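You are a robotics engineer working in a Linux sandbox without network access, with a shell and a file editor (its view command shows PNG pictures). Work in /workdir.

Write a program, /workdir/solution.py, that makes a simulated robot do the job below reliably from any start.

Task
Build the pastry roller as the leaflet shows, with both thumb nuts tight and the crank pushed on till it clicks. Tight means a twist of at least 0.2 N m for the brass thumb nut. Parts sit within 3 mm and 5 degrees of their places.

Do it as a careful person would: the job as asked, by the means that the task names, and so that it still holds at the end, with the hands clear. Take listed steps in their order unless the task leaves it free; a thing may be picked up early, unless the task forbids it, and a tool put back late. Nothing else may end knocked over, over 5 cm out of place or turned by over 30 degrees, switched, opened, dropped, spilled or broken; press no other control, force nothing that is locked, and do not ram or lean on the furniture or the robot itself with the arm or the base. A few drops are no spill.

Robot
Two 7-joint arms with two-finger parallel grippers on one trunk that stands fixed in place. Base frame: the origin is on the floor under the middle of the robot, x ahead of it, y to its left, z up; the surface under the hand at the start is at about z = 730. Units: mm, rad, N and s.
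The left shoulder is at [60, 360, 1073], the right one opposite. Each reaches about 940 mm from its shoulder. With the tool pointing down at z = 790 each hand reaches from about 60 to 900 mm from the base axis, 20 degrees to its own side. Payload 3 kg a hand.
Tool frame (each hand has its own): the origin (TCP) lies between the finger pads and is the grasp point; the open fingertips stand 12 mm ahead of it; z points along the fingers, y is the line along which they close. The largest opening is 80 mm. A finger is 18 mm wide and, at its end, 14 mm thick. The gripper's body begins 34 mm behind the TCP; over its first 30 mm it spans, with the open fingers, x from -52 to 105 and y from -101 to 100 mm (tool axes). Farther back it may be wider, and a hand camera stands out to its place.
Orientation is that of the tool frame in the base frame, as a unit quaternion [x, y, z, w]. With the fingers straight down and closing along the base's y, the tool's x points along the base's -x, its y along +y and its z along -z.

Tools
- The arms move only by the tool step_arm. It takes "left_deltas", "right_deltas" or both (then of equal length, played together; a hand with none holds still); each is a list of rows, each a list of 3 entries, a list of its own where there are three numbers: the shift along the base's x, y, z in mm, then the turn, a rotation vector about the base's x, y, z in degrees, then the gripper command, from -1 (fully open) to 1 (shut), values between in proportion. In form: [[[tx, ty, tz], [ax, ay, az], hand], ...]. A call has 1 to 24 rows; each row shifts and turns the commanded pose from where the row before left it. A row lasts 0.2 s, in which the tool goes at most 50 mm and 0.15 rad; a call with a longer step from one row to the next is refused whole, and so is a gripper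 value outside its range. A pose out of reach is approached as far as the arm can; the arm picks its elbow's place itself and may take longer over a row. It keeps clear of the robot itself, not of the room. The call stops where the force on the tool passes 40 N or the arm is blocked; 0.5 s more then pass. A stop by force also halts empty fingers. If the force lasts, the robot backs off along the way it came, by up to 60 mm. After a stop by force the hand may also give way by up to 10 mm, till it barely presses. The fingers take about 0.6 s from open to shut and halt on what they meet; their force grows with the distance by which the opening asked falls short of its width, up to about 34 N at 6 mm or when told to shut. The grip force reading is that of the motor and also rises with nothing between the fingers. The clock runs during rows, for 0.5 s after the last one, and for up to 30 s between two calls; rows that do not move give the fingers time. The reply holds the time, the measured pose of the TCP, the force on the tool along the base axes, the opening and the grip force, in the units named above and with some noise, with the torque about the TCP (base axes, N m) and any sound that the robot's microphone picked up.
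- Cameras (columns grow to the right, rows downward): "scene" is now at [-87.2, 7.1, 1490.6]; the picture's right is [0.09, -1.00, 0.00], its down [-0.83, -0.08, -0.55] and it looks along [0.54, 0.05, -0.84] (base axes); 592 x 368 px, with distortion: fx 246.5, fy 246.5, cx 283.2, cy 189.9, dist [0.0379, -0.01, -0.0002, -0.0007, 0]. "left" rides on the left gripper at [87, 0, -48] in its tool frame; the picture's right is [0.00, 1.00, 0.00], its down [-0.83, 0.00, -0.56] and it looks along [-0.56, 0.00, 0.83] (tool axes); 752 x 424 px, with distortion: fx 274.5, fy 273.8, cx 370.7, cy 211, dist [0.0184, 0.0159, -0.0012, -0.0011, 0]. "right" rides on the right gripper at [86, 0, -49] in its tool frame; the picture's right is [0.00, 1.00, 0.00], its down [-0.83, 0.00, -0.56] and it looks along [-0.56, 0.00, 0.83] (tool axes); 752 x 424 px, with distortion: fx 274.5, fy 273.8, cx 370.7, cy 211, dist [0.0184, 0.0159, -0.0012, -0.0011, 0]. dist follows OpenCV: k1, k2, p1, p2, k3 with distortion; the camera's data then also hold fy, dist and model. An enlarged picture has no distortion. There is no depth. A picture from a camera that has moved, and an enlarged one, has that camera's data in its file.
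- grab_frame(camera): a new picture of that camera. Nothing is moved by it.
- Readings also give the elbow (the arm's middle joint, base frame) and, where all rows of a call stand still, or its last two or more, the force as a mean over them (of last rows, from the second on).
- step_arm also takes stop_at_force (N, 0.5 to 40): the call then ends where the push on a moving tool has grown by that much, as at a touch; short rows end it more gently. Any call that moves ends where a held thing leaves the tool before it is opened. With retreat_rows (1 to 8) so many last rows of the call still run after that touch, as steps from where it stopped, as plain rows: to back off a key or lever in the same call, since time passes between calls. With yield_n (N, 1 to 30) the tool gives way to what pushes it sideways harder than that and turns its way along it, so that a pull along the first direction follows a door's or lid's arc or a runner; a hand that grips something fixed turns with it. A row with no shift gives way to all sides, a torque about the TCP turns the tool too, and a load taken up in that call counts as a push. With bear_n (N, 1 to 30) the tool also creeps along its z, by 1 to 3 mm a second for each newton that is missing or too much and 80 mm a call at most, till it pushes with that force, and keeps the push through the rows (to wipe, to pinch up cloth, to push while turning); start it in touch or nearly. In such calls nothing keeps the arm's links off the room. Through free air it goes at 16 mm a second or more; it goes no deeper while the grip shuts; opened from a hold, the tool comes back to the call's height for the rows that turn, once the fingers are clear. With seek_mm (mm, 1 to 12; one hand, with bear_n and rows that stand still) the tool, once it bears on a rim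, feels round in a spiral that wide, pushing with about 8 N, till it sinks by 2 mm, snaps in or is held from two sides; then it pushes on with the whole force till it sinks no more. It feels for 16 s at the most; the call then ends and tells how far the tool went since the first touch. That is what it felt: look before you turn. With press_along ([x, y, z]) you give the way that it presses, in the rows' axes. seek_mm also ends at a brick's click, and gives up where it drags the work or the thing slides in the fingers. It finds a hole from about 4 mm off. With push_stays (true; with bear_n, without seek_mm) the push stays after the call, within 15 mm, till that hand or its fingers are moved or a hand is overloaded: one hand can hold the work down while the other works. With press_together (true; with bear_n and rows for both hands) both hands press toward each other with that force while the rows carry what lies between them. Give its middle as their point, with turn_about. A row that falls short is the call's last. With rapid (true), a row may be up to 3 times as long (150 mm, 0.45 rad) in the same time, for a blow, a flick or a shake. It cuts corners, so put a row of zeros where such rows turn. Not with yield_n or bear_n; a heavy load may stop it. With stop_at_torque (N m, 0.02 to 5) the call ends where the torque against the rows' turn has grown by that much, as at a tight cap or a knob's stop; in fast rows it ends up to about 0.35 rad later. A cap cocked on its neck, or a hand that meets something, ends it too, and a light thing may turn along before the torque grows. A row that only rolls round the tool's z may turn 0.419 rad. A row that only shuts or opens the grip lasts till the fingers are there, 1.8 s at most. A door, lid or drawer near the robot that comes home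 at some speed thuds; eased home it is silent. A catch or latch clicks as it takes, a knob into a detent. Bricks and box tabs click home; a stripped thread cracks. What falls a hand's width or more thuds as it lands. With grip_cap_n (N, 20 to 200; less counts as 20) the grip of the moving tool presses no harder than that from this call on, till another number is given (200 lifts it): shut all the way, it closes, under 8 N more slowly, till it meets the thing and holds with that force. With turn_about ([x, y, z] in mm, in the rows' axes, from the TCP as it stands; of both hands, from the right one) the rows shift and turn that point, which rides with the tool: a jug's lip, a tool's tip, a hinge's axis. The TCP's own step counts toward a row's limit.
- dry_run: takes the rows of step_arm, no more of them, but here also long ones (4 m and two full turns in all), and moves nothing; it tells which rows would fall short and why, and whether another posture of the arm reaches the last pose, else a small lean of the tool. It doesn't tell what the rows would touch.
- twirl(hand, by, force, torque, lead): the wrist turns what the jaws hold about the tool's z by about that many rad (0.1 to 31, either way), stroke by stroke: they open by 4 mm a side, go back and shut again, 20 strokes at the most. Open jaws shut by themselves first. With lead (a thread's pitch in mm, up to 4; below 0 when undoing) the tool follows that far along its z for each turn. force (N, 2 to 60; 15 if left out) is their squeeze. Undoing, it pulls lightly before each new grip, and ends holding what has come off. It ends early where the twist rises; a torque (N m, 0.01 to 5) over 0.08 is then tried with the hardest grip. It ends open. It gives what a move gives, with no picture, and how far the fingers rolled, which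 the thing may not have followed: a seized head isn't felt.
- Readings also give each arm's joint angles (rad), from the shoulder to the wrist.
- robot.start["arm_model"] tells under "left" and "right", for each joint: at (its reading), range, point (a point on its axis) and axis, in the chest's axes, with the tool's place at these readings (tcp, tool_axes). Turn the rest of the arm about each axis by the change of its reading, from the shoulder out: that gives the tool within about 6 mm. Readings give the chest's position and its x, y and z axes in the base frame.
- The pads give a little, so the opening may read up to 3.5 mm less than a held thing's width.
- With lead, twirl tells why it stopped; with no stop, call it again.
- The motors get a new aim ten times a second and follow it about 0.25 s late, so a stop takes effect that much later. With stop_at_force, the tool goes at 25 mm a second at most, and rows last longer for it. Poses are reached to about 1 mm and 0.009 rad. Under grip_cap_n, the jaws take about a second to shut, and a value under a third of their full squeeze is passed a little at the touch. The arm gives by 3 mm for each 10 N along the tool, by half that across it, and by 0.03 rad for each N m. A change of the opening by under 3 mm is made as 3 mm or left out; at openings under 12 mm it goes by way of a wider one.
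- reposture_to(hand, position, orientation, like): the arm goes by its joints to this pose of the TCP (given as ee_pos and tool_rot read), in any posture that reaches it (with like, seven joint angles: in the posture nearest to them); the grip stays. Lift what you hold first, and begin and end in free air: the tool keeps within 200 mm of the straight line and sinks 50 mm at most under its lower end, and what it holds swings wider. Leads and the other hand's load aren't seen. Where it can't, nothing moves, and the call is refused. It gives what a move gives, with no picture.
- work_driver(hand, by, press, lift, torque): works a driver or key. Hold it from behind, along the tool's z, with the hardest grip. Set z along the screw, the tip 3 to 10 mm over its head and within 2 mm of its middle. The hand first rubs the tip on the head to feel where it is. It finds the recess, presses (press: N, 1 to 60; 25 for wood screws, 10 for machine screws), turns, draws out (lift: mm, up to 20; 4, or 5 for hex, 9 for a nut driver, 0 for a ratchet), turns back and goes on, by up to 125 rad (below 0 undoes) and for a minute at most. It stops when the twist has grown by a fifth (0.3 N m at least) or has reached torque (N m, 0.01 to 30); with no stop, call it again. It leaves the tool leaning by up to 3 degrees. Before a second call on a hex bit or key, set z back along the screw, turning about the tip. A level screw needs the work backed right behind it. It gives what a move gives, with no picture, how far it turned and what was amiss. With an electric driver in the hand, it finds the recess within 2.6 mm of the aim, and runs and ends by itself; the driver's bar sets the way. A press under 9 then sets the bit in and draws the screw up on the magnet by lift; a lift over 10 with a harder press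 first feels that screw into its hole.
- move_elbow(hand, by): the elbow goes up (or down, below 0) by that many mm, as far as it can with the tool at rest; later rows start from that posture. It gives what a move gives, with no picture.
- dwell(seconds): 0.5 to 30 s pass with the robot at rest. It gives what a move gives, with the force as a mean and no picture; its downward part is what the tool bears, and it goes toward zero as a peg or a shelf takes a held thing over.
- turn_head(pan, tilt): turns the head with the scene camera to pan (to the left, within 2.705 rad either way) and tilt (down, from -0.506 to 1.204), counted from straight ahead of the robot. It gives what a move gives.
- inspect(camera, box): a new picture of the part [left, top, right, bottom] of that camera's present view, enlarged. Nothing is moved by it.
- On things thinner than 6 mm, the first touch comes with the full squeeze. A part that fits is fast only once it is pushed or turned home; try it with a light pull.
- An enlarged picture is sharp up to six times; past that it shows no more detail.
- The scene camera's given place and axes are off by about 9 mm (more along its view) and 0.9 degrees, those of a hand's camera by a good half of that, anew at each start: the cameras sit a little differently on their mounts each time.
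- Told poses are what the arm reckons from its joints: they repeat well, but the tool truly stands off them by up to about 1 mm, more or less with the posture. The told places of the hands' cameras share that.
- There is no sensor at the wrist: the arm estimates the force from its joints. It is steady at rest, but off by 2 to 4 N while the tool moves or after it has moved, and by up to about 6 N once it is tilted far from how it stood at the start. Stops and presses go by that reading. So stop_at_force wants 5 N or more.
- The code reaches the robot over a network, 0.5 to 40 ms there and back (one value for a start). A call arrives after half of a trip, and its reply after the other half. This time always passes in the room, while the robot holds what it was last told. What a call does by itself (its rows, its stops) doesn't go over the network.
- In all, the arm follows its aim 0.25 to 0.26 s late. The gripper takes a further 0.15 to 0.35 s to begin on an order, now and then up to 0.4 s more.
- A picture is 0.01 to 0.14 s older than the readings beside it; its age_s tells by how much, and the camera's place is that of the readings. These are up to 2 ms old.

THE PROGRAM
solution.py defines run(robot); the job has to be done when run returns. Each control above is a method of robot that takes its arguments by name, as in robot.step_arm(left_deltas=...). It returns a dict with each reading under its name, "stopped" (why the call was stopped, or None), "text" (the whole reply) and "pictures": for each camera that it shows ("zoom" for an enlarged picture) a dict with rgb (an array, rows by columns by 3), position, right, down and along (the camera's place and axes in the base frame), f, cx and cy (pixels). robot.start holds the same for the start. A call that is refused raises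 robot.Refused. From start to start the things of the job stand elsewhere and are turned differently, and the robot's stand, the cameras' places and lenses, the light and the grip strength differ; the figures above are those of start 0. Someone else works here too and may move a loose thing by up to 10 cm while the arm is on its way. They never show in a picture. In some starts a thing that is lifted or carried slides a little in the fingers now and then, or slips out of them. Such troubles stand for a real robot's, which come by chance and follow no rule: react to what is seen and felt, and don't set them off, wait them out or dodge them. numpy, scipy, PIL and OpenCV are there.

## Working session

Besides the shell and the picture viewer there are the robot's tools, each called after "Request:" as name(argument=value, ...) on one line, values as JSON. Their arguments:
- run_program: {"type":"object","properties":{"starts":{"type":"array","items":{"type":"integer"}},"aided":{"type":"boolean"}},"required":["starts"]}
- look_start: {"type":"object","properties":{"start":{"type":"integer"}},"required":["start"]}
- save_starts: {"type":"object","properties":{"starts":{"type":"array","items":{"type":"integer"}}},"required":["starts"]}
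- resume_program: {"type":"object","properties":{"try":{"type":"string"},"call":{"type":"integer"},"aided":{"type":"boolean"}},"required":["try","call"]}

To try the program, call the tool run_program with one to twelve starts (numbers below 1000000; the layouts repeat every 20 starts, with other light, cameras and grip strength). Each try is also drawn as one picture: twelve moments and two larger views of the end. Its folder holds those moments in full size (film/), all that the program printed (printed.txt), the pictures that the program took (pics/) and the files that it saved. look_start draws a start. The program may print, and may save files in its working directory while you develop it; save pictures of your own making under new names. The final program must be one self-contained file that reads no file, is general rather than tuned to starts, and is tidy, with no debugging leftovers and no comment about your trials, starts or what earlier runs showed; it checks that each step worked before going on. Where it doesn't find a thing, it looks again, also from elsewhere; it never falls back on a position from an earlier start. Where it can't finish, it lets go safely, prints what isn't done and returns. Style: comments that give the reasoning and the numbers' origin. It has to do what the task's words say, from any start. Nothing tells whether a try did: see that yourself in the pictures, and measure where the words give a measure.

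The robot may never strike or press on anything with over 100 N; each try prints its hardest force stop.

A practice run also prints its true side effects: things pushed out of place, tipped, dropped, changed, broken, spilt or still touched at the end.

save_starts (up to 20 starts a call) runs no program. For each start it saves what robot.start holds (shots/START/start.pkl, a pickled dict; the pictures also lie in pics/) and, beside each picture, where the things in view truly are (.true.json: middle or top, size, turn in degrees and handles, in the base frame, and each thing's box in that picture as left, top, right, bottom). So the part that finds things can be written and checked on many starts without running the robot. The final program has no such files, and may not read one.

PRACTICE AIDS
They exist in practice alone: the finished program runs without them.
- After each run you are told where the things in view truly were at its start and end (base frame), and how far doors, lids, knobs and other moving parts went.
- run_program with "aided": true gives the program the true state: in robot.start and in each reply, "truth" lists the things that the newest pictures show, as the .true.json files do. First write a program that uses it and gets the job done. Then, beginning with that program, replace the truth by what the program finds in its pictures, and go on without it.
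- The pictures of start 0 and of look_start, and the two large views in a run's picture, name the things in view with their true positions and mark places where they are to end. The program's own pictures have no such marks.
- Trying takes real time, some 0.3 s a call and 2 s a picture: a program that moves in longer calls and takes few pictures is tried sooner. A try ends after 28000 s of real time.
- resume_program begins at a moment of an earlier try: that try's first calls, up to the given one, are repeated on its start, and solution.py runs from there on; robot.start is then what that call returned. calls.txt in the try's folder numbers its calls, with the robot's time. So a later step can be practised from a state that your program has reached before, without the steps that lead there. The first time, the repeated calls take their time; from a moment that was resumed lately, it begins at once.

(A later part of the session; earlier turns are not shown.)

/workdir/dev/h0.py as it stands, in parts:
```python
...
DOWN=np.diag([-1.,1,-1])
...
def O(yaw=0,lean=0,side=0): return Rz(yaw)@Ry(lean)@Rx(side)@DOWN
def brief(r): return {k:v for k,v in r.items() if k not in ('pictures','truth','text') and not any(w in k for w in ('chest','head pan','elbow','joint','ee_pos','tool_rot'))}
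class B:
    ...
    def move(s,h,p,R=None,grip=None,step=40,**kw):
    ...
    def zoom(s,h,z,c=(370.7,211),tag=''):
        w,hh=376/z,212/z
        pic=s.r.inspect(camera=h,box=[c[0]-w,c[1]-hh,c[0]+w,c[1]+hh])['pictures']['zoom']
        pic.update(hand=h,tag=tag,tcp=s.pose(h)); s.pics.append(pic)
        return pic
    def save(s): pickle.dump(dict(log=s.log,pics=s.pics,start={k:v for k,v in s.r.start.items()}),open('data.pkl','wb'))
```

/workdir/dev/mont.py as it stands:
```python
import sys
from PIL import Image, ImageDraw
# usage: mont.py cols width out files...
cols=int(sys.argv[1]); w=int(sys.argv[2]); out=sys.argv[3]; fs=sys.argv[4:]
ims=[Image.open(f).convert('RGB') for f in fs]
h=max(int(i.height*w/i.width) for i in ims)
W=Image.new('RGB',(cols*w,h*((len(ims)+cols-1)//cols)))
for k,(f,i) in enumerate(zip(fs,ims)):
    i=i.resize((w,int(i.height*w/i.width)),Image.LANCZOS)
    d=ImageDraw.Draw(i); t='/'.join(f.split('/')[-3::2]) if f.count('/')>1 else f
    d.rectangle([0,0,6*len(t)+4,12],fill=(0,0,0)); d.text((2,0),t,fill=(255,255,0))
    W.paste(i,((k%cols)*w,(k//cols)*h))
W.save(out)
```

View /tmp/a.png

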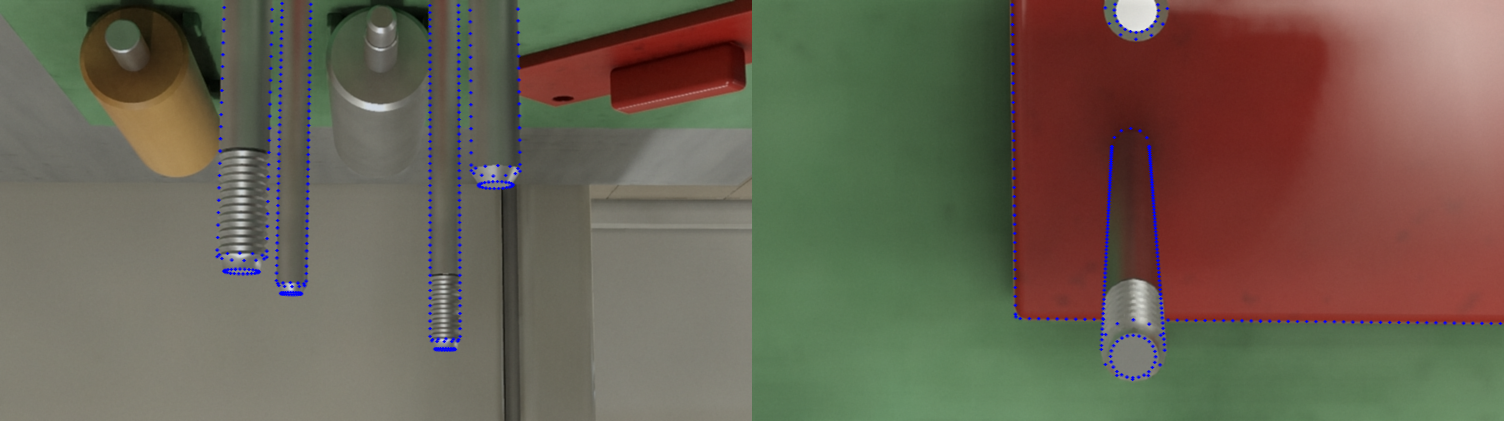

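```bash
cd /workdir && sed -i '1s/.*/exec(open("dev\/shapefit.py").read().rsplit("\\nif __name__",1)[0])/' dev/shapes2.py && time python3 dev/shapes2.py
```

```text
bronze [ 463.94 -395.81  744.52] 0.7
{'w': 8.86, 'l': 29.0, 'h': 13.96, 'a': 20.18, 'r': 4.79, 'nr': 6.8, 'nz': -0.57}
 pose [ 464.06 -395.84  744.49] [ -0.38   0.35 107.48] support [0.89 0.78 0.83 0.67]
black [ 533.86 -108.57  750.48] 0.67
{'w': 8.87, 'l': 29.0, 'h': 13.05, 'a': 20.16, 'r': 4.7, 'nr': 6.33, 'nz': 0.0, 'top': 0.0, 'bot': 1.0}
 pose [ 533.62 -108.7   751.24] [  -0.29   -0.2  -175.18] support [0.86 0.82 0.82]
white [290.79 104.76 758.47] 0.59
{'w': 9.08, 'l': 29.0, 'h': 20.58, 'a': 20.17, 'r': 4.59, 'nr': 6.58, 'nz': -0.25, 'top': 1.0, 'bot': 1.0}
 pose [290.63 105.07 759.44] [ -0.09  -0.1  146.73] support [0.74 0.74 0.85]
nut [ 335.54 -110.42  747.4 ] 0.76
{'R': 12.83, 'top': 10.0, 'z1': -4.1, 'rc': 6.97, 'r': 4.33}
 pose [ 335.53 -110.55  747.5 ] [-0.23 -0.09 -2.1 ] support [0.78 0.85 0.84]
plate [303.69 297.33 741.01] 0.72
{'L': 80.86, 'W': 28.98, 't': 4.17, 'rl': 25.19, 'rw': 6.12, 'top': 24.87, 'r': 4.67}
 pose [303.56 297.33 742.16] [ -0.75  -1.66 -45.75] support [0.84 0.73 0.73]
wood [511.39 312.53 758.53] 0.61
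{'R': 20.29, 'l': 59.19, 'r': 5.97, 'e': 83.27, 'e2': 83.03, 'l2': 60.0}
 pose [511.54 312.42 758.05] [   0.01 -116.89   -0.58] support [0.7  0.62 0.69]
steel [421.47 313.09 757.12] 0.49
{'R': 19.76, 'l': 58.92, 'r': 5.56, 'e': 83.56, 'e2': 87.21, 'e3': 103.46, 'r3': 4.04, 'l2': 60.0}
 pose [421.08 312.96 757.53] [  0.44 119.81  -1.02] support [0.62 0.44 0.64]
crank [ 294.77 -257.32  748.52] 0.47
{'R': 11.15, 'hl': 25.0, 'a0': 18.2, 'a1': 24.92, 'aw': 6.67, 'al': 58.55, 'hx': 53.47, 'hr': 11.14, 'h0': 30.02, 'h1': 62.6, 'r': 5.2, 'rch': 7.49}
 pose [ 294.43 -258.8   748.48] [ 0.28 -0.19  0.06] support [0.68 0.79 0.73 0.71]
real	0m6.133s
user	0m6.891s
sys	0m0.693s
```

View /tmp/a.png

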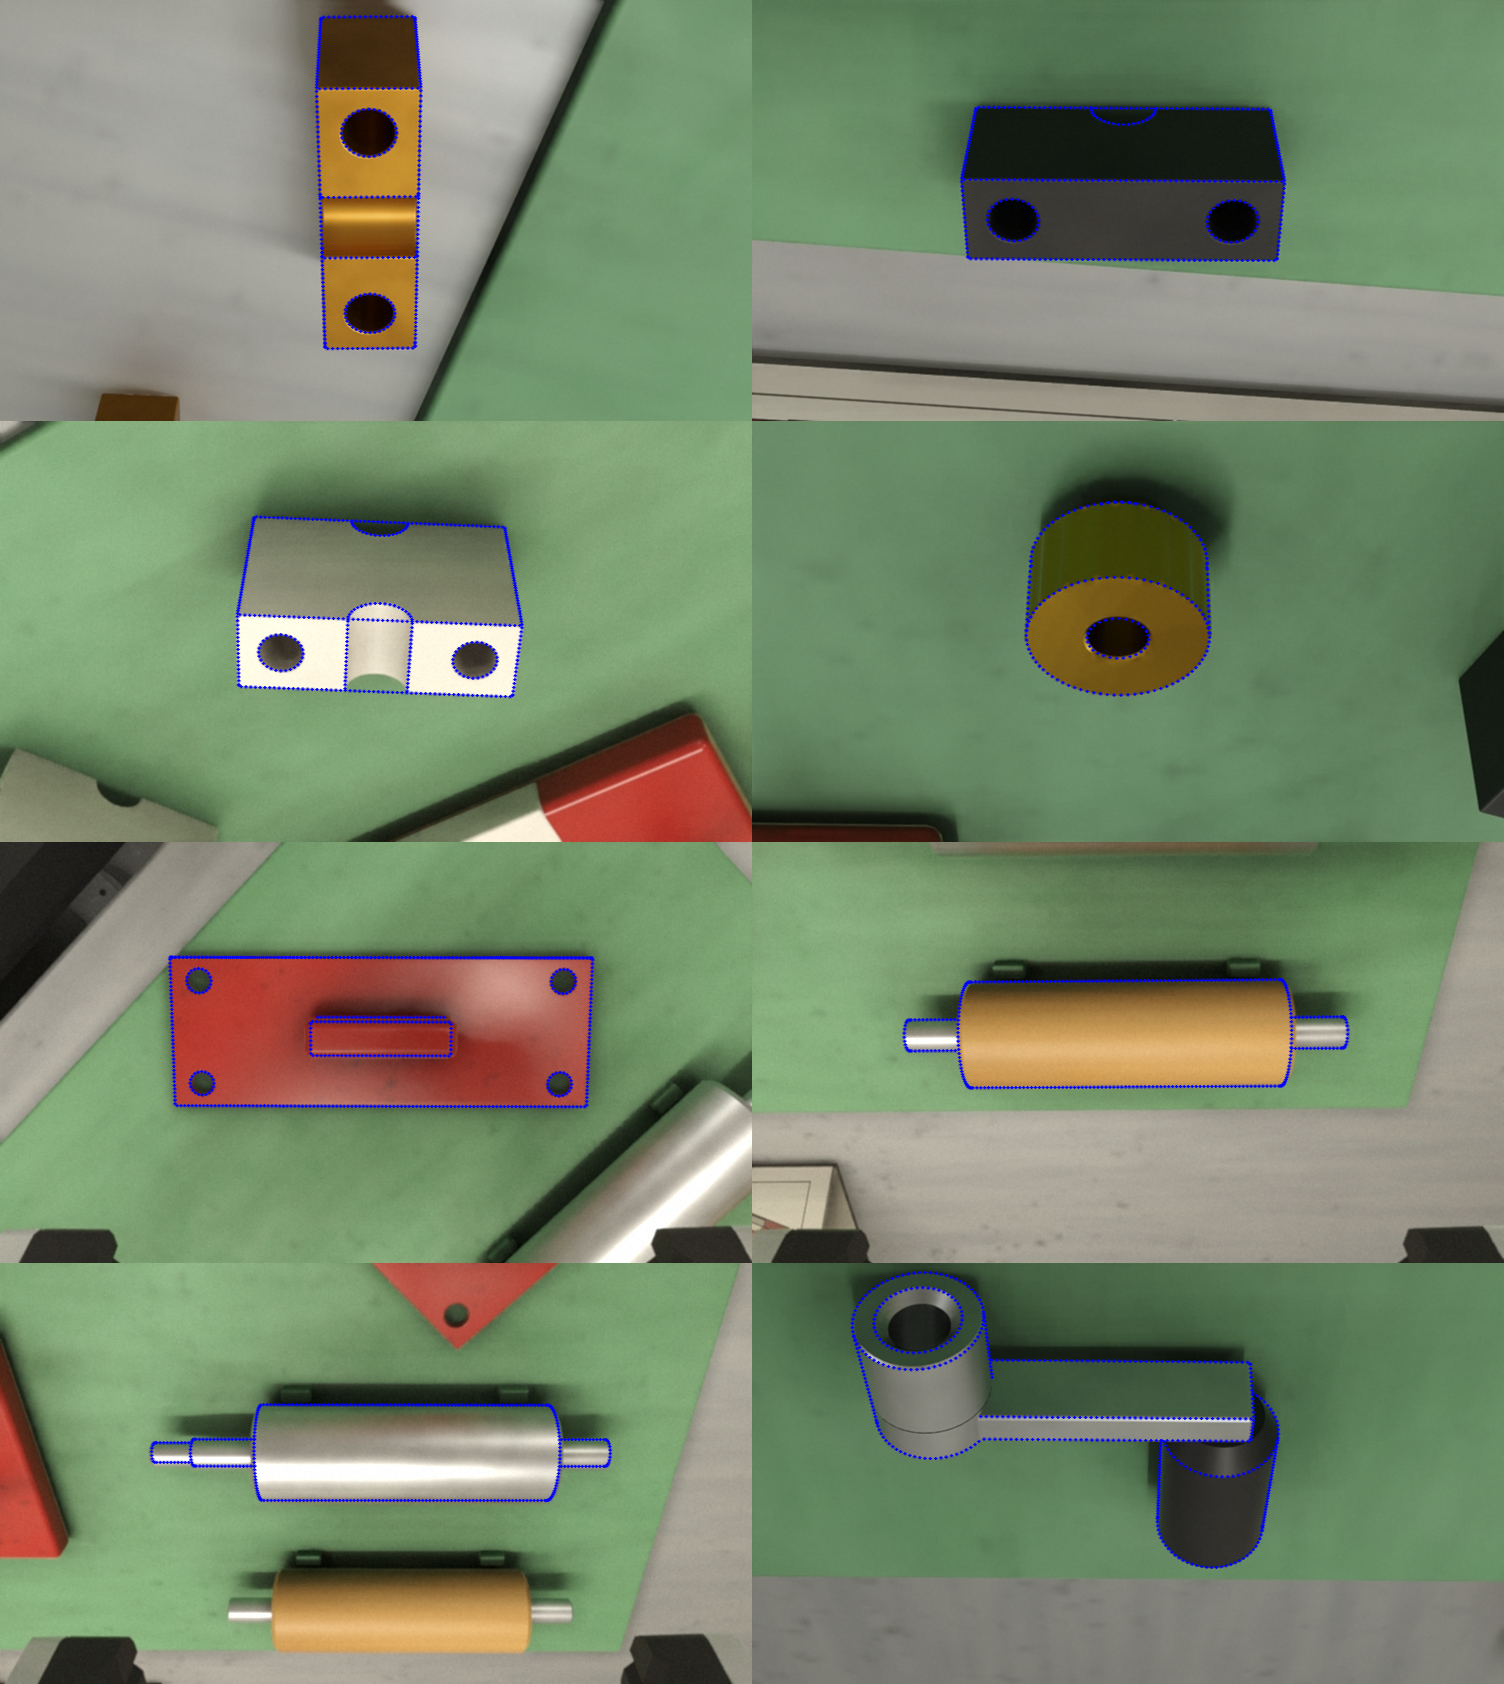

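```bash
cd /workdir; cat dev/h0.py - > solution.py <<'EOF'
def say(tag,r,h):
    print(tag,r[h+'_ee_pos'],'F',r[h+'_ft_force'],'w',r[h+'_width'],r[h+'_gripper_force'],{k:v for k,v in brief(r).items() if not k.startswith(('left_','right_','clock')) and v is not None})
def grip(b,h,w):
    b.grip[h]=1-w/40 if w>0 else 1
    b.last=b.r.step_arm(**{h+'_deltas':[[[0,0,0],[0,0,0],b.grip[h]]]}); say('grip',b.last,h)
def pick(b,h,p,yaw,w,lean=0):
    b.move(h,[p[0],p[1],930],O(yaw,lean),grip=1-w/40); b.move(h,[p[0],p[1],p[2]+40]); b.move(h,p,step=15); grip(b,h,0)
    b.zoom(h,1,tag='gripped')
    b.move(h,[p[0],p[1],930]); b.zoom(h,2,(370,320),tag='held')
def put(b,h,xy,z0,z1,yaw,w,lean=0):
    b.move(h,[xy[0],xy[1],930],O(yaw,lean)); b.move(h,[xy[0],xy[1],z0],O(yaw,lean));b.move(h,[xy[0],xy[1],z0],O(yaw,lean)); b.zoom(h,2,(370,290),tag='hover')
    b.move(h,[xy[0],xy[1],z1],O(yaw,lean),step=5,stop_at_force=12); say('down',b.last,h)
    grip(b,h,w); b.move(h,[xy[0],xy[1],930]); say('up',b.last,h); b.zoom(h,1.3,tag='after')
def run(robot):
    b=B(robot); h='right'
    b.move('left',[400,400,1050],DOWN)
    bx,by=424.5,56.1
    pick(b,h,(464,-395.8,754),17.5,40); put(b,h,(bx,by+70),905,846,0,36)
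    pick(b,h,(572,-419.8,754),14,40); put(b,h,(bx,by-70),905,846,0,36)
    b.move(h,[400,-300,1000],O(0)); h='left'
    pick(b,h,(511.5,312.5,760),-90,64); put(b,h,(425.2,57.6),905,775,-90.4,56)
    b.move(h,[400,400,1000],O(-20)); h='right'
    pick(b,h,(289.6,103.3,775),57,40); put(b,h,(bx,by+70),918,846,0,36)
    pick(b,h,(321.6,0.3,775),31,40); put(b,h,(bx,by-70),918,846,0,36)
    b.move(h,[400,-300,1000],O(0)); h='left'
    pick(b,h,(421.4,312.3,760),-90,64); put(b,h,(425.2,57.6),905,816,-90.4,56)
    b.move(h,[400,400,1000],O(-20)); h='right'
    pick(b,h,(261.6,-101.7,760),68,40); put(b,h,(bx,by+70),903,840,0,36)
    b.save()
EOF
```

```text
(no output)
```

Request:
run_program(starts=[0])

```text
start 0: the program crashed; ended at 8 s after 6 calls; force stops 0; side effects: roller low1 is still touched; picture: runs/006_start0/film.png
truly, at the start (base frame, mm): bronze seat block middle [572.0, -419.0, 744.0], turned 104.0 degrees; bronze seat block middle [464.0, -395.0, 744.0], turned 107.0 degrees; white spacer block middle [290.0, 104.0, 759.0], turned 147.0 degrees; white spacer block middle [322.0, 1.0, 759.0], turned -59.0 degrees; black cover block middle [262.0, -101.0, 751.0], turned 158.0 degrees; black cover block middle [534.0, -108.0, 751.0], turned -175.0 degrees; wooden roller middle [511.0, 312.0, 758.0], turned 180.0 degrees; steel drive roller middle [421.0, 301.0, 758.0], turned 180.0 degrees; red top plate middle [303.0, 296.0, 750.0], turned 45.0 degrees; brass thumb nut middle [336.0, -110.0, 748.0], turned 73.0 degrees; brass thumb nut middle [529.0, 6.0, 748.0], turned -50.0 degrees; roller crank middle [321.0, -291.0, 749.0], turned 0.0 degrees; roller base middle [425.0, 57.0, 806.0], turned -90.0 degrees; roller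 leaflet middle [696.0, -39.0, 863.0], turned -90.0 degrees; green prep board middle [395.0, 37.0, 737.0], turned -90.0 degrees
truly, at the end (base frame, mm): bronze seat block middle [572.0, -419.0, 744.0], turned 104.0 degrees; bronze seat block middle [465.0, -397.0, 744.0], turned 107.0 degrees; white spacer block middle [290.0, 104.0, 759.0], turned 147.0 degrees; white spacer block middle [322.0, 1.0, 759.0], turned -59.0 degrees; black cover block middle [262.0, -101.0, 751.0], turned 158.0 degrees; black cover block middle [534.0, -108.0, 751.0], turned -175.0 degrees; wooden roller middle [511.0, 312.0, 758.0], turned 180.0 degrees; steel drive roller middle [421.0, 301.0, 758.0], turned 180.0 degrees; red top plate middle [303.0, 296.0, 750.0], turned 45.0 degrees; brass thumb nut middle [336.0, -110.0, 748.0], turned 73.0 degrees; brass thumb nut middle [529.0, 6.0, 748.0], turned -50.0 degrees; roller crank middle [321.0, -291.0, 749.0], turned 0.0 degrees; roller leaflet middle [696.0, -39.0, 863.0], turned -90.0 degrees; green prep board middle [395.0, 37.0, 737.0], turned -90.0 degrees
grip [464.4, -396.6, 753.9] F [-1.5, 1.7, 1.3] w 18.0 34.2 {}
Traceback (most recent call last):
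  File "solution.py", line 55, in run
    pick(b,h,(464,-395.8,754),17.5,40); put(b,h,(bx,by+70),905,846,0,36)
    ~~~~^^^^^^^^^^^^^^^^^^^^^^^^^^^^^^
  File "solution.py", line 45, in pick
    b.zoom(h,1,tag='gripped')
    ~~~~~~^^^^^^^^^^^^^^^^^^^
  File "solution.py", line 34, in zoom
    pic=s.r.inspect(camera=h,box=[c[0]-w,c[1]-hh,c[0]+w,c[1]+hh])['pictures']['zoom']
        ~~~~~~~~~~~^^^^^^^^^^^^^^^^^^^^^^^^^^^^^^^^^^^^^^^^^^^^^^
Refused: -5.300000000000011 is not a number from 0 to 752
```

```bash
cd /workdir; for f in dev/h0.py solution.py; do sed -i 's/w,hh=376\/z,212\/z/w,hh=376\/z,212\/z; c=(min(max(c[0],w),752-w),min(max(c[1],hh),424-hh))/' $f; done; grep -n "w,hh=" solution.py
```

```text
33:        w,hh=376/z,212/z; c=(min(max(c[0],w),752-w),min(max(c[1],hh),424-hh))
```

Request:
run_program(starts=[0])

```text
start 0: the program ran to its end; ended at 137 s after 111 calls; force stops 0; side effects: none; picture: runs/007_start0/film.png
truly, at the start (base frame, mm): bronze seat block middle [572.0, -419.0, 744.0], turned 104.0 degrees; bronze seat block middle [464.0, -395.0, 744.0], turned 107.0 degrees; white spacer block middle [290.0, 104.0, 759.0], turned 147.0 degrees; white spacer block middle [322.0, 1.0, 759.0], turned -59.0 degrees; black cover block middle [262.0, -101.0, 751.0], turned 158.0 degrees; black cover block middle [534.0, -108.0, 751.0], turned -175.0 degrees; wooden roller middle [511.0, 312.0, 758.0], turned 180.0 degrees; steel drive roller middle [421.0, 301.0, 758.0], turned 180.0 degrees; red top plate middle [303.0, 296.0, 750.0], turned 45.0 degrees; brass thumb nut middle [336.0, -110.0, 748.0], turned 73.0 degrees; brass thumb nut middle [529.0, 6.0, 748.0], turned -50.0 degrees; roller crank middle [321.0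, -291.0, 749.0], turned 0.0 degrees; roller base middle [425.0, 57.0, 806.0], turned -90.0 degrees; roller leaflet middle [696.0, -39.0, 863.0], turned -90.0 degrees; green prep board middle [395.0, 37.0, 737.0], turned -90.0 degrees
truly, at the end (base frame, mm): bronze seat block middle [425.0, -13.0, 768.0], turned 90.0 degrees; bronze seat block middle [425.0, 127.0, 768.0], turned 89.0 degrees; white spacer block middle [425.0, 127.0, 803.0], turned 89.0 degrees; white spacer block middle [425.0, -13.0, 803.0], turned -90.0 degrees; black cover block middle [425.0, 126.0, 836.0], turned 90.0 degrees; black cover block middle [534.0, -108.0, 751.0], turned -175.0 degrees; wooden roller middle [426.0, 56.0, 782.0], turned 180.0 degrees; steel drive roller middle [425.0, 45.0, 823.0], turned 180.0 degrees; red top plate middle [303.0, 296.0, 750.0], turned 45.0 degrees; brass thumb nut middle [336.0, -110.0, 748.0], turned 73.0 degrees; brass thumb nut middle [529.0, 6.0, 748.0], turned -50.0 degrees; roller crank middle [321.0, -291.0, 749.0], turned 0.0 degrees; roller base middle [425.0, 57.0, 806.0], turned -90.0 degrees; green prep board middle [395.0, 37.0, 737.0], turned -90.0 degrees; roller leaflet middle [696.0, -39.0, 863.0], turned -90.0 degrees
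4, 0.2] w 17.7 34.1 {}
STOP stopped in row 4 (right hand): the force on the tool changed by as much as was asked; the commanded pose now lies on the row's line, as far along as the tool got
move right [424.5 -13.9 846. ] err [ 0.4 -0.1 62.1] [ 0.11  0.11 -0.46] [1.1, 0.2, 0.1] 17.7 []
down [424.9, -14.0, 908.1] F [1.1, 0.2, 0.1] w 17.7 33.9 {'stopped': "stopped in row 4 (right hand): the force on the tool changed by as much as was asked; the commanded pose now lies on the row's line, as far along as the tool got", 'stopped in row 4 (right hand)': "the force on the tool changed by as much as was asked; the commanded pose now lies on the row's line, as far along as the tool got"}
grip [425.0, -14.0, 908.2] F [1.2, 0.3, 0.5] w 35.6 0.1 {}
up [424.8, -14.1, 930.3] F [-0.7, 1.0, 0.7] w 35.6 0.0 {}
grip [421.0, 312.3, 759.9] F [-0.6, -0.4, 1.0] w 39.7 34.1 {}
STOP stopped in row 18 (left hand): the force on the tool changed by as much as was asked; the commanded pose now lies on the row's line, as far along as the tool got
move left [425.2  57.6 816. ] err [ 0.1 -0.3  9. ] [-0.32  0.   -0.  ] [-0.6, -1.9, -1.9] 39.7 []
down [425.3, 57.3, 825.0] F [-0.6, -1.9, -1.9] w 39.7 33.9 {'stopped': "stopped in row 18 (left hand): the force on the tool changed by as much as was asked; the commanded pose now lies on the row's line, as far along as the tool got", 'stopped in row 18 (left hand)': "the force on the tool changed by as much as was asked; the commanded pose now lies on the row's line, as far along as the tool got"}
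grip [425.3, 57.2, 825.0] F [-0.5, -1.9, 1.3] w 55.5 0.1 {}
up [425.0, 57.7, 930.0] F [-1.9, -1.2, 0.0] w 55.5 0.1 {}
grip [261.8, -102.6, 760.0] F [0.2, 2.3, -0.1] w 17.7 34.0 {}
STOP stopped in row 12 (right hand): the force on the tool changed by as much as was asked; the commanded pose now lies on the row's line, as far along as the tool got
move right [424.5 126.1 840. ] err [-0.4  0.8 15.6] [0.   0.23 0.  ] [-1.2, 1.6, 1.8] 17.7 []
down [424.1, 126.9, 855.6] F [-1.2, 1.6, 1.8] w 17.7 33.7 {'stopped': "stopped in row 12 (right hand): the force on the tool changed by as much as was asked; the commanded pose now lies on the row's line, as far along as the tool got", 'stopped in row 12 (right hand)': "the force on the tool changed by as much as was asked; the commanded pose now lies on the row's line, as far along as the tool got"}
grip [424.1, 126.9, 855.7] F [-1.3, 2.4, 2.2] w 35.6 0.0 {}
up [425.0, 125.8, 929.7] F [-0.9, -0.1, -0.8] w 35.6 0.1 {}
```

```bash
cd /workdir; cut -c1-150 runs/007_start0/printed.txt | grep -v "^STOP\|^move"; grep -i -c "thud\|sound" runs/007_start0/printed.txt;  P=runs/007_start0/pics; L=($(ls $P/*zoom.png)); python3 dev/mont.py 3 600 /tmp/a.png ${L[1]} ${L[2]} ${L[3]} ${L[9]} ${L[10]} ${L[11]} ${L[13]} ${L[18]} ${L[19]} ${L[21]} ${L[25]} ${L[27]}
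```

```text
grip [464.4, -396.6, 753.9] F [-1.5, 1.7, 1.3] w 18.0 34.2 {}
down [424.8, 126.7, 846.2] F [-1.1, 1.5, -0.5] w 18.0 34.0 {}
grip [424.8, 126.8, 845.7] F [-0.7, 0.5, 0.8] w 36.0 0.1 {}
up [424.5, 126.1, 930.5] F [-1.3, 1.4, 1.3] w 36.0 0.1 {}
grip [572.0, -419.2, 753.5] F [-0.7, -0.1, 0.6] w 18.0 34.0 {}
down [424.6, -13.4, 845.9] F [-1.4, 1.2, -1.4] w 18.0 33.5 {}
grip [424.7, -13.4, 846.0] F [0.1, 1.0, 1.3] w 36.0 0.1 {}
up [423.8, -14.4, 930.1] F [-0.4, 0.8, 1.5] w 36.0 0.0 {}
grip [511.3, 313.1, 759.2] F [-2.8, -0.3, 1.5] w 39.4 33.7 {}
down [425.6, 57.5, 783.3] F [-1.1, -0.1, 1.2] w 39.4 34.3 {'stopped': "stopped in row 3 (left hand): the force on the tool changed by as much as was a
grip [425.7, 57.4, 783.3] F [-0.7, -0.9, 0.7] w 55.5 0.1 {}
up [425.1, 58.3, 930.0] F [-1.9, -1.5, -1.5] w 55.5 0.0 {}
grip [289.3, 103.2, 774.9] F [0.0, 0.7, 1.0] w 17.7 33.8 {}
down [424.6, 126.7, 845.6] F [0.7, 0.7, 0.9] w 17.7 33.7 {}
grip [424.8, 125.6, 846.0] F [0.2, 0.4, 0.3] w 35.6 0.1 {}
up [424.3, 127.2, 930.0] F [-2.2, 1.4, 0.9] w 35.6 0.0 {}
grip [321.7, -0.4, 774.2] F [-1.3, 2.4, 0.2] w 17.7 34.1 {}
down [424.9, -14.0, 908.1] F [1.1, 0.2, 0.1] w 17.7 33.9 {'stopped': "stopped in row 4 (right hand): the force on the tool changed by as much as was a
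grip [425.0, -14.0, 908.2] F [1.2, 0.3, 0.5] w 35.6 0.1 {}
up [424.8, -14.1, 930.3] F [-0.7, 1.0, 0.7] w 35.6 0.0 {}
grip [421.0, 312.3, 759.9] F [-0.6, -0.4, 1.0] w 39.7 34.1 {}
down [425.3, 57.3, 825.0] F [-0.6, -1.9, -1.9] w 39.7 33.9 {'stopped': "stopped in row 18 (left hand): the force on the tool changed by as much as was
grip [425.3, 57.2, 825.0] F [-0.5, -1.9, 1.3] w 55.5 0.1 {}
up [425.0, 57.7, 930.0] F [-1.9, -1.2, 0.0] w 55.5 0.1 {}
grip [261.8, -102.6, 760.0] F [0.2, 2.3, -0.1] w 17.7 34.0 {}
down [424.1, 126.9, 855.6] F [-1.2, 1.6, 1.8] w 17.7 33.7 {'stopped': "stopped in row 12 (right hand): the force on the tool changed by as much as was
grip [424.1, 126.9, 855.7] F [-1.3, 2.4, 2.2] w 35.6 0.0 {}
up [425.0, 125.8, 929.7] F [-0.9, -0.1, -0.8] w 35.6 0.1 {}
0
```

View /tmp/a.png

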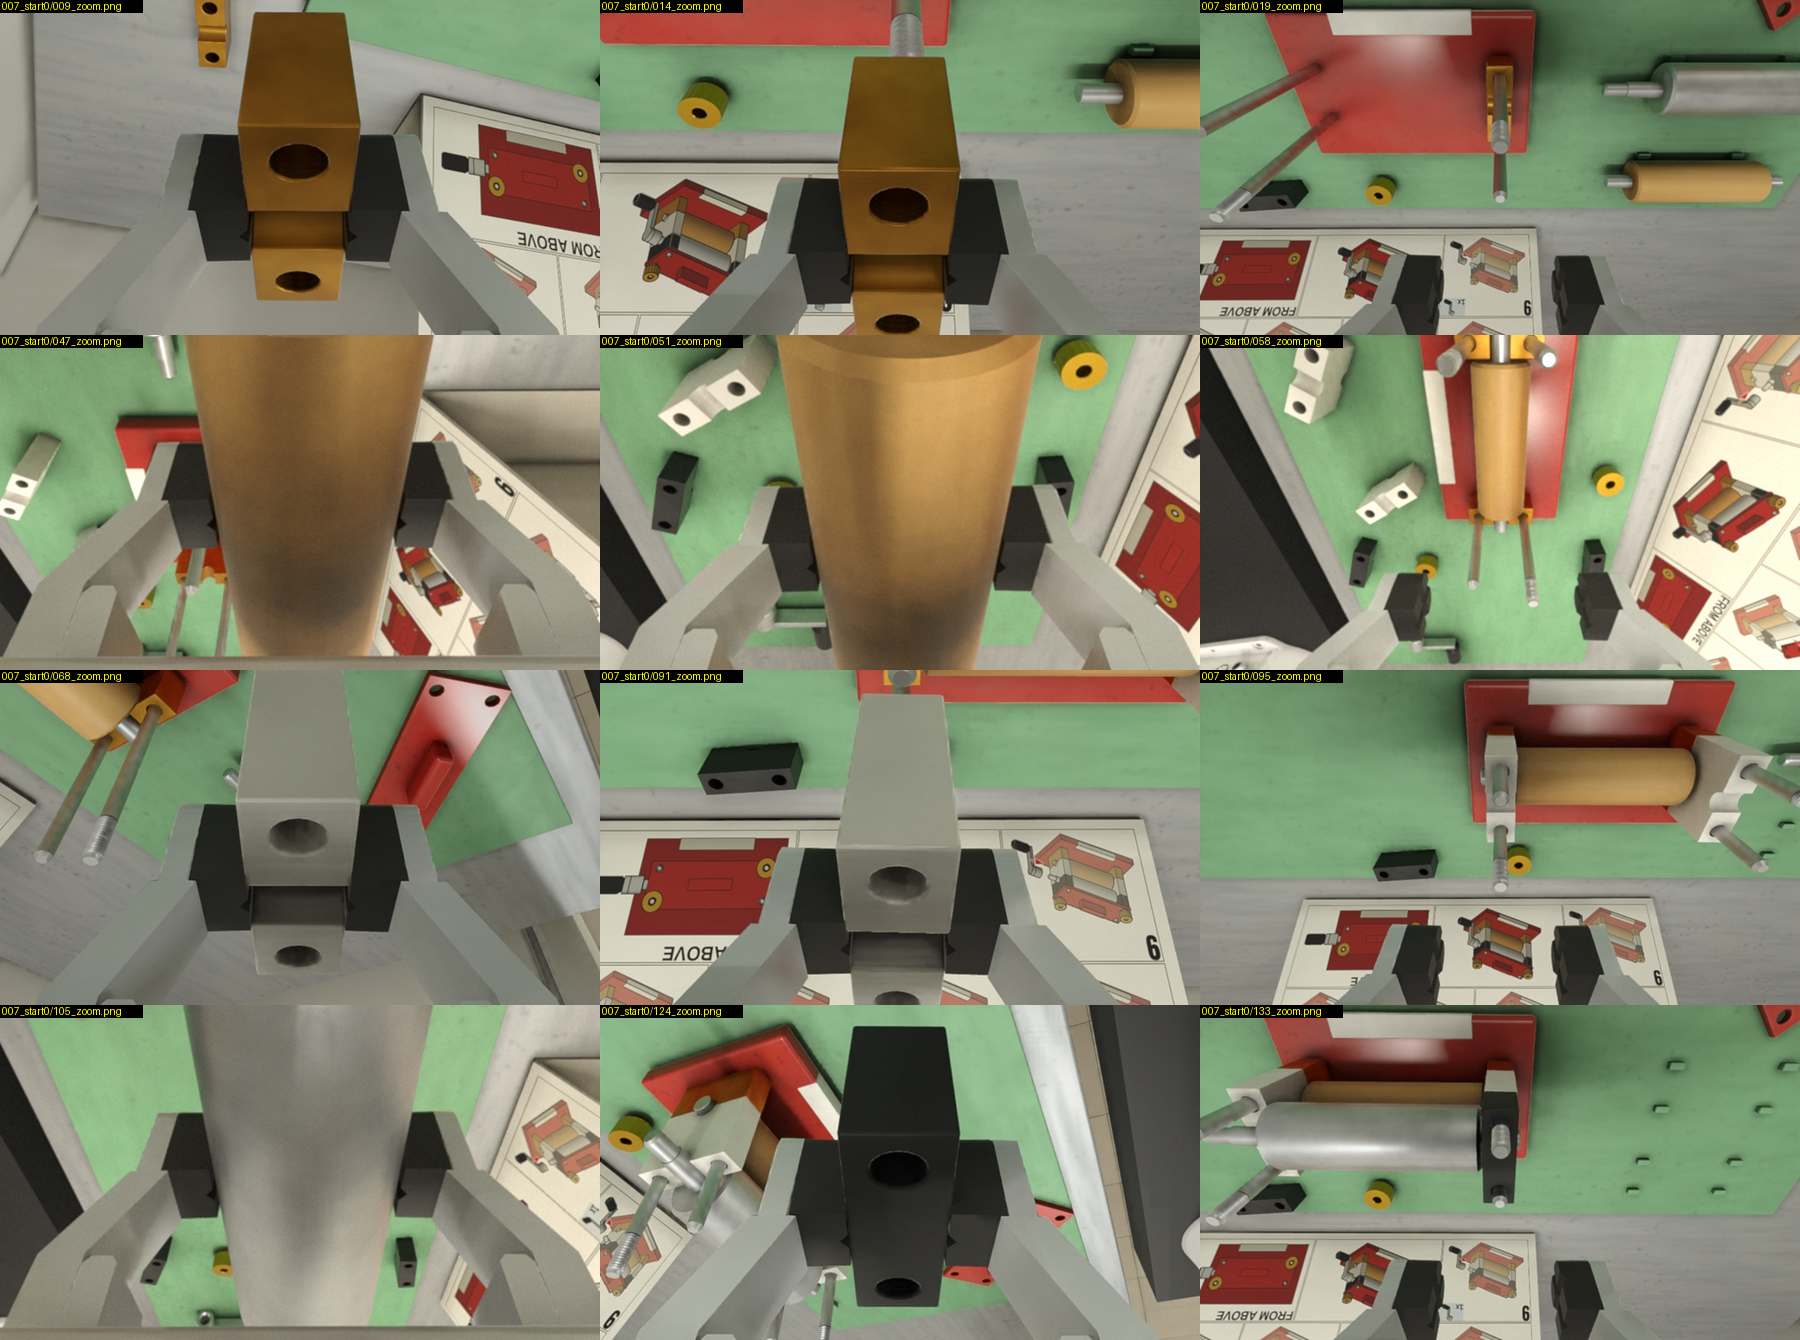

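```bash
cd /workdir; python3 - <<'EOF'
s=open('solution.py').read().split('def run(robot)')[0]
open('dev/h1.py','w').write(s)
open('solution.py','w').write(s+'''
def run(robot):
    b=B(robot); h='right'; b.grip[h]=0.1
    bx,by=424.5,56.1
    b.move(h,[480,-108,930],O(0),grip=-1)
    # cover by its ends, set down turned
    pick(b,h,(533.6,-108.7,758),5,80); b.move(h,[400,-180,930],O(45)); b.move(h,[400,-180,800],O(90)); b.move(h,[400,-180,758.5],O(90),step=10); grip(b,h,80); b.move(h,[400,-180,850])
    pick(b,h,(400,-180,760),0,40); put(b,h,(bx,by-70),903,850,0,36)
    b.move(h,[400,-300,1000],O(0)); h='left'
    b.move(h,[350,250,950],O(-45))
    pick(b,h,(303.5,297,757),-135,36,-0); put(b,h,(425.2,57.6),900,862,-90.4,30)
    b.move(h,[400,400,1000],O(-20)); h='right'
    pick(b,h,(335.6,-110.6,753),0,44)
    xy=(bx+20,by-70)
    b.move(h,[*xy,930],O(0)); b.move(h,[*xy,897],O(0)); b.zoom(h,2,(370,290),tag='hover')
    b.move(h,[*xy,865],O(0),step=4,stop_at_force=6); say('nut down',b.last,h); b.zoom(h,2,(370,290),tag='on')
    for i in range(4):
        b.last=robot.twirl(hand=h,by=31,lead=1.25,torque=0.3); say('twirl',b.last,h); print(b.last['clock'],b.last[h+'_joint angles'],b.last[h+'_wrist_torque']); b.zoom(h,2,(370,290),tag='tw')
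        if i==0: print(b.last['text'])
    b.save()
''')
EOF
```

```text
(no output)
```

Request:
resume_program(try="007_start0", call=111)

```text
start 0: the program ran to its end; ended at 375 s after 66 calls; force stops 0; side effects: none; picture: runs/008_start0/film.png
truly, at the start (base frame, mm): bronze seat block middle [572.0, -419.0, 744.0], turned 104.0 degrees; bronze seat block middle [464.0, -395.0, 744.0], turned 107.0 degrees; white spacer block middle [290.0, 104.0, 759.0], turned 147.0 degrees; white spacer block middle [322.0, 1.0, 759.0], turned -59.0 degrees; black cover block middle [262.0, -101.0, 751.0], turned 158.0 degrees; black cover block middle [534.0, -108.0, 751.0], turned -175.0 degrees; wooden roller middle [511.0, 312.0, 758.0], turned 180.0 degrees; steel drive roller middle [421.0, 301.0, 758.0], turned 180.0 degrees; red top plate middle [303.0, 296.0, 750.0], turned 45.0 degrees; brass thumb nut middle [336.0, -110.0, 748.0], turned 73.0 degrees; brass thumb nut middle [529.0, 6.0, 748.0], turned -50.0 degrees; roller crank middle [321.0, -291.0, 749.0], turned 0.0 degrees; roller base middle [425.0, 57.0, 806.0], turned -90.0 degrees; roller leaflet middle [696.0, -39.0, 863.0], turned -90.0 degrees; green prep board middle [395.0, 37.0, 737.0], turned -90.0 degrees
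truly, at the end (base frame, mm): bronze seat block middle [425.0, -13.0, 768.0], turned 90.0 degrees; bronze seat block middle [425.0, 126.0, 768.0], turned 89.0 degrees; white spacer block middle [426.0, 127.0, 803.0], turned 90.0 degrees; white spacer block middle [425.0, -13.0, 803.0], turned -90.0 degrees; black cover block middle [425.0, 127.0, 836.0], turned 90.0 degrees; black cover block middle [426.0, -14.0, 836.0], turned -90.0 degrees; wooden roller middle [426.0, 56.0, 782.0], turned 180.0 degrees; steel drive roller middle [426.0, 48.0, 823.0], turned 180.0 degrees; red top plate middle [303.0, 296.0, 750.0], turned 45.0 degrees; brass thumb nut middle [445.0, -13.0, 865.0], turned 24.0 degrees; brass thumb nut middle [529.0, 6.0, 748.0], turned -50.0 degrees; roller crank middle [321.0, -291.0, 749.0], turned 0.0 degrees; roller base middle [425.0, 57.0, 806.0], turned -90.0 degrees; green prep board middle [395.0, 37.0, 737.0], turned -90.0 degrees; roller leaflet middle [696.0, -39.0, 863.0], turned -90.0 degrees
 2.5] w 30.1 0.0 {}
up [425.0, 57.3, 930.5] F [-0.3, -1.3, 0.9] w 30.1 0.0 {}
grip [335.9, -111.5, 752.8] F [-1.8, -0.9, -0.1] w 24.8 33.8 {}
STOP stopped in row 6 (right hand): the force on the tool changed by as much as was asked; the commanded pose now lies on the row's line, as far along as the tool got
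move right [444.5 -13.9 865. ] err [ 0.1  0.4 16.3] [-0.11 -0.11  0.11] [0.4, 2.1, 0.7] 24.8 []
nut down [444.6, -13.5, 881.3] F [0.4, 2.1, 0.7] w 24.8 33.4 {'stopped': "stopped in row 6 (right hand): the force on the tool changed by as much as was asked; the commanded pose now lies on the row's line, as far along as the tool got", 'stopped in row 6 (right hand)': "the force on the tool changed by as much as was asked; the commanded pose now lies on the row's line, as far along as the tool got"}
twirl [444.6, -12.4, 878.8] F [-0.6, 1.8, 0.3] w 38.8 0.1 {'fingers rolled': 16.581, 'strokes': 6}
264.4 [0.546, 0.23, 0.185, 2.339, -0.098, 0.574, 1.695] [-0.21, -0.09, 0.2]
clock: 264.4
left_ee_pos: [399.6, 400.1, 999.4]
left_tool_rot: [0.172, 0.985, 0.001, -0.001]
left_ft_force: [-0.6, -1.4, -1.7]
left_mean force: [-0.64, -1.44, -1.74]
left_wrist_torque: [-0.06, -0.04, 0.17]
left_width: 30.1
left_gripper_force: 0.2
left_joint angles: [-1.388, -1.388, 1.138, 2.698, 1.103, 1.583, -1.333]
left_elbow: [78.0, 47.0, 1163.9]
right_ee_pos: [444.6, -12.4, 878.8]
right_tool_rot: [0.429, 0.903, 0.0, 0.006]
right_ft_force: [-0.6, 1.8, 0.3]
right_mean force: [-0.69, 1.88, 0.2]
right_wrist_torque: [-0.21, -0.09, 0.2]
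right_width: 38.8
right_gripper_force: 0.1
right_joint angles: [0.546, 0.23, 0.185, 2.339, -0.098, 0.574, 1.695]
right_elbow: [181.1, -269.0, 1361.8]
chest position: [0.0, -0.1, 1073.2]
chest axes: [[1.0, 0.0, 0.0], [0.0, 1.0, 0.0], [0.0, 0.0, 1.0]]
head pan, tilt: [0.093, 0.991]
fingers rolled: 16.581
strokes: 6
twirl [444.9, -12.6, 876.0] F [-0.7, 0.3, 0.9] w 38.8 0.1 {'fingers rolled': 15.708, 'strokes': 6}
326.7 [0.614, 0.237, 0.119, 2.33, -0.072, 0.585, 1.689] [-0.15, -0.09, 0.16]
twirl [445.0, -12.9, 874.5] F [-0.7, 0.1, 0.6] w 38.8 0.0 {'stopped': 'the twist at the wrist rose to the torque asked for', 'fingers rolled': 5.445, 'strokes': 4}
362.9 [0.478, 0.244, 0.25, 2.335, -0.117, 0.574, 0.679] [-0.18, -0.23, 0.21]
twirl [445.1, -12.9, 874.5] F [-2.0, 0.9, -0.4] w 39.1 0.2 {'stopped': 'the twist at the wrist rose to the torque asked for', 'fingers rolled': 0.035, 'strokes': 2}
375.1 [0.483, 0.244, 0.243, 2.337, -0.108, 0.571, 0.728] [-0.07, -0.3, 0.05]
```

```bash
cd /workdir; cut -c1-190 runs/008_start0/printed.txt | head -20; P=runs/008_start0/pics; L=($(ls $P/*zoom.png)); echo ${#L[@]}; python3 dev/mont.py 3 600 /tmp/a.png ${L[@]: -12:4} ${L[@]: -7:3} ${L[@]: -1}  runs/008_start0/film/11*
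```

```text
grip [533.5, -109.5, 758.1] F [-0.6, 0.5, 0.6] w 58.0 34.3 {}
grip [400.6, -180.1, 759.0] F [-1.6, -0.7, 2.4] w 80.0 0.1 {}
grip [400.1, -180.3, 759.5] F [-2.8, 0.4, 2.8] w 17.7 34.1 {}
STOP stopped in row 11 (right hand): the force on the tool changed by as much as was asked; the commanded pose now lies on the row's line, as far along as the tool got
move right [424.5 -13.9 850. ] err [-0.1  0.3  5.6] [ 0.   -0.23  0.11] [-0.3, 0.6, 1.3] 17.7 []
down [424.4, -13.6, 855.6] F [-0.3, 0.6, 1.3] w 17.7 34.3 {'stopped': "stopped in row 11 (right hand): the force on the tool changed by as much as was asked; the commanded pose now lies on t
grip [424.3, -13.5, 855.6] F [-0.5, 0.3, 1.0] w 35.6 0.1 {}
up [424.1, -14.5, 929.4] F [-0.9, 1.2, 0.0] w 35.6 0.0 {}
move left [303.5 297.  797. ] err [  0.4   0.3 116.4] [ 0.   -0.    0.26] [-1.3, -0.4, 0.8] 35.6 [('left hand out of reach, approached as far as the arm can', "row 1 (row 1: the arm would me
move left [303.5 297.  757. ] err [ 4.000e-01 -1.000e-01  1.553e+02] [0. 0. 0.] [-2.3, -0.4, 1.0] 35.6 [('left hand out of reach, approached as far as the arm can', "row 1 (row 1: the arm wo
grip [303.9, 296.9, 912.3] F [-2.3, -0.4, 0.9] w 0.0 26.2 {}
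down [425.2, 57.8, 861.7] F [-1.1, -2.0, 2.5] w 0.0 26.6 {}
grip [425.2, 57.7, 861.7] F [-1.0, -2.0, 2.5] w 30.1 0.0 {}
up [425.0, 57.3, 930.5] F [-0.3, -1.3, 0.9] w 30.1 0.0 {}
grip [335.9, -111.5, 752.8] F [-1.8, -0.9, -0.1] w 24.8 33.8 {}
STOP stopped in row 6 (right hand): the force on the tool changed by as much as was asked; the commanded pose now lies on the row's line, as far along as the tool got
move right [444.5 -13.9 865. ] err [ 0.1  0.4 16.3] [-0.11 -0.11  0.11] [0.4, 2.1, 0.7] 24.8 []
nut down [444.6, -13.5, 881.3] F [0.4, 2.1, 0.7] w 24.8 33.4 {'stopped': "stopped in row 6 (right hand): the force on the tool changed by as much as was asked; the commanded pose now lies on
twirl [444.6, -12.4, 878.8] F [-0.6, 1.8, 0.3] w 38.8 0.1 {'fingers rolled': 16.581, 'strokes': 6}
264.4 [0.546, 0.23, 0.185, 2.339, -0.098, 0.574, 1.695] [-0.21, -0.09, 0.2]
19
```

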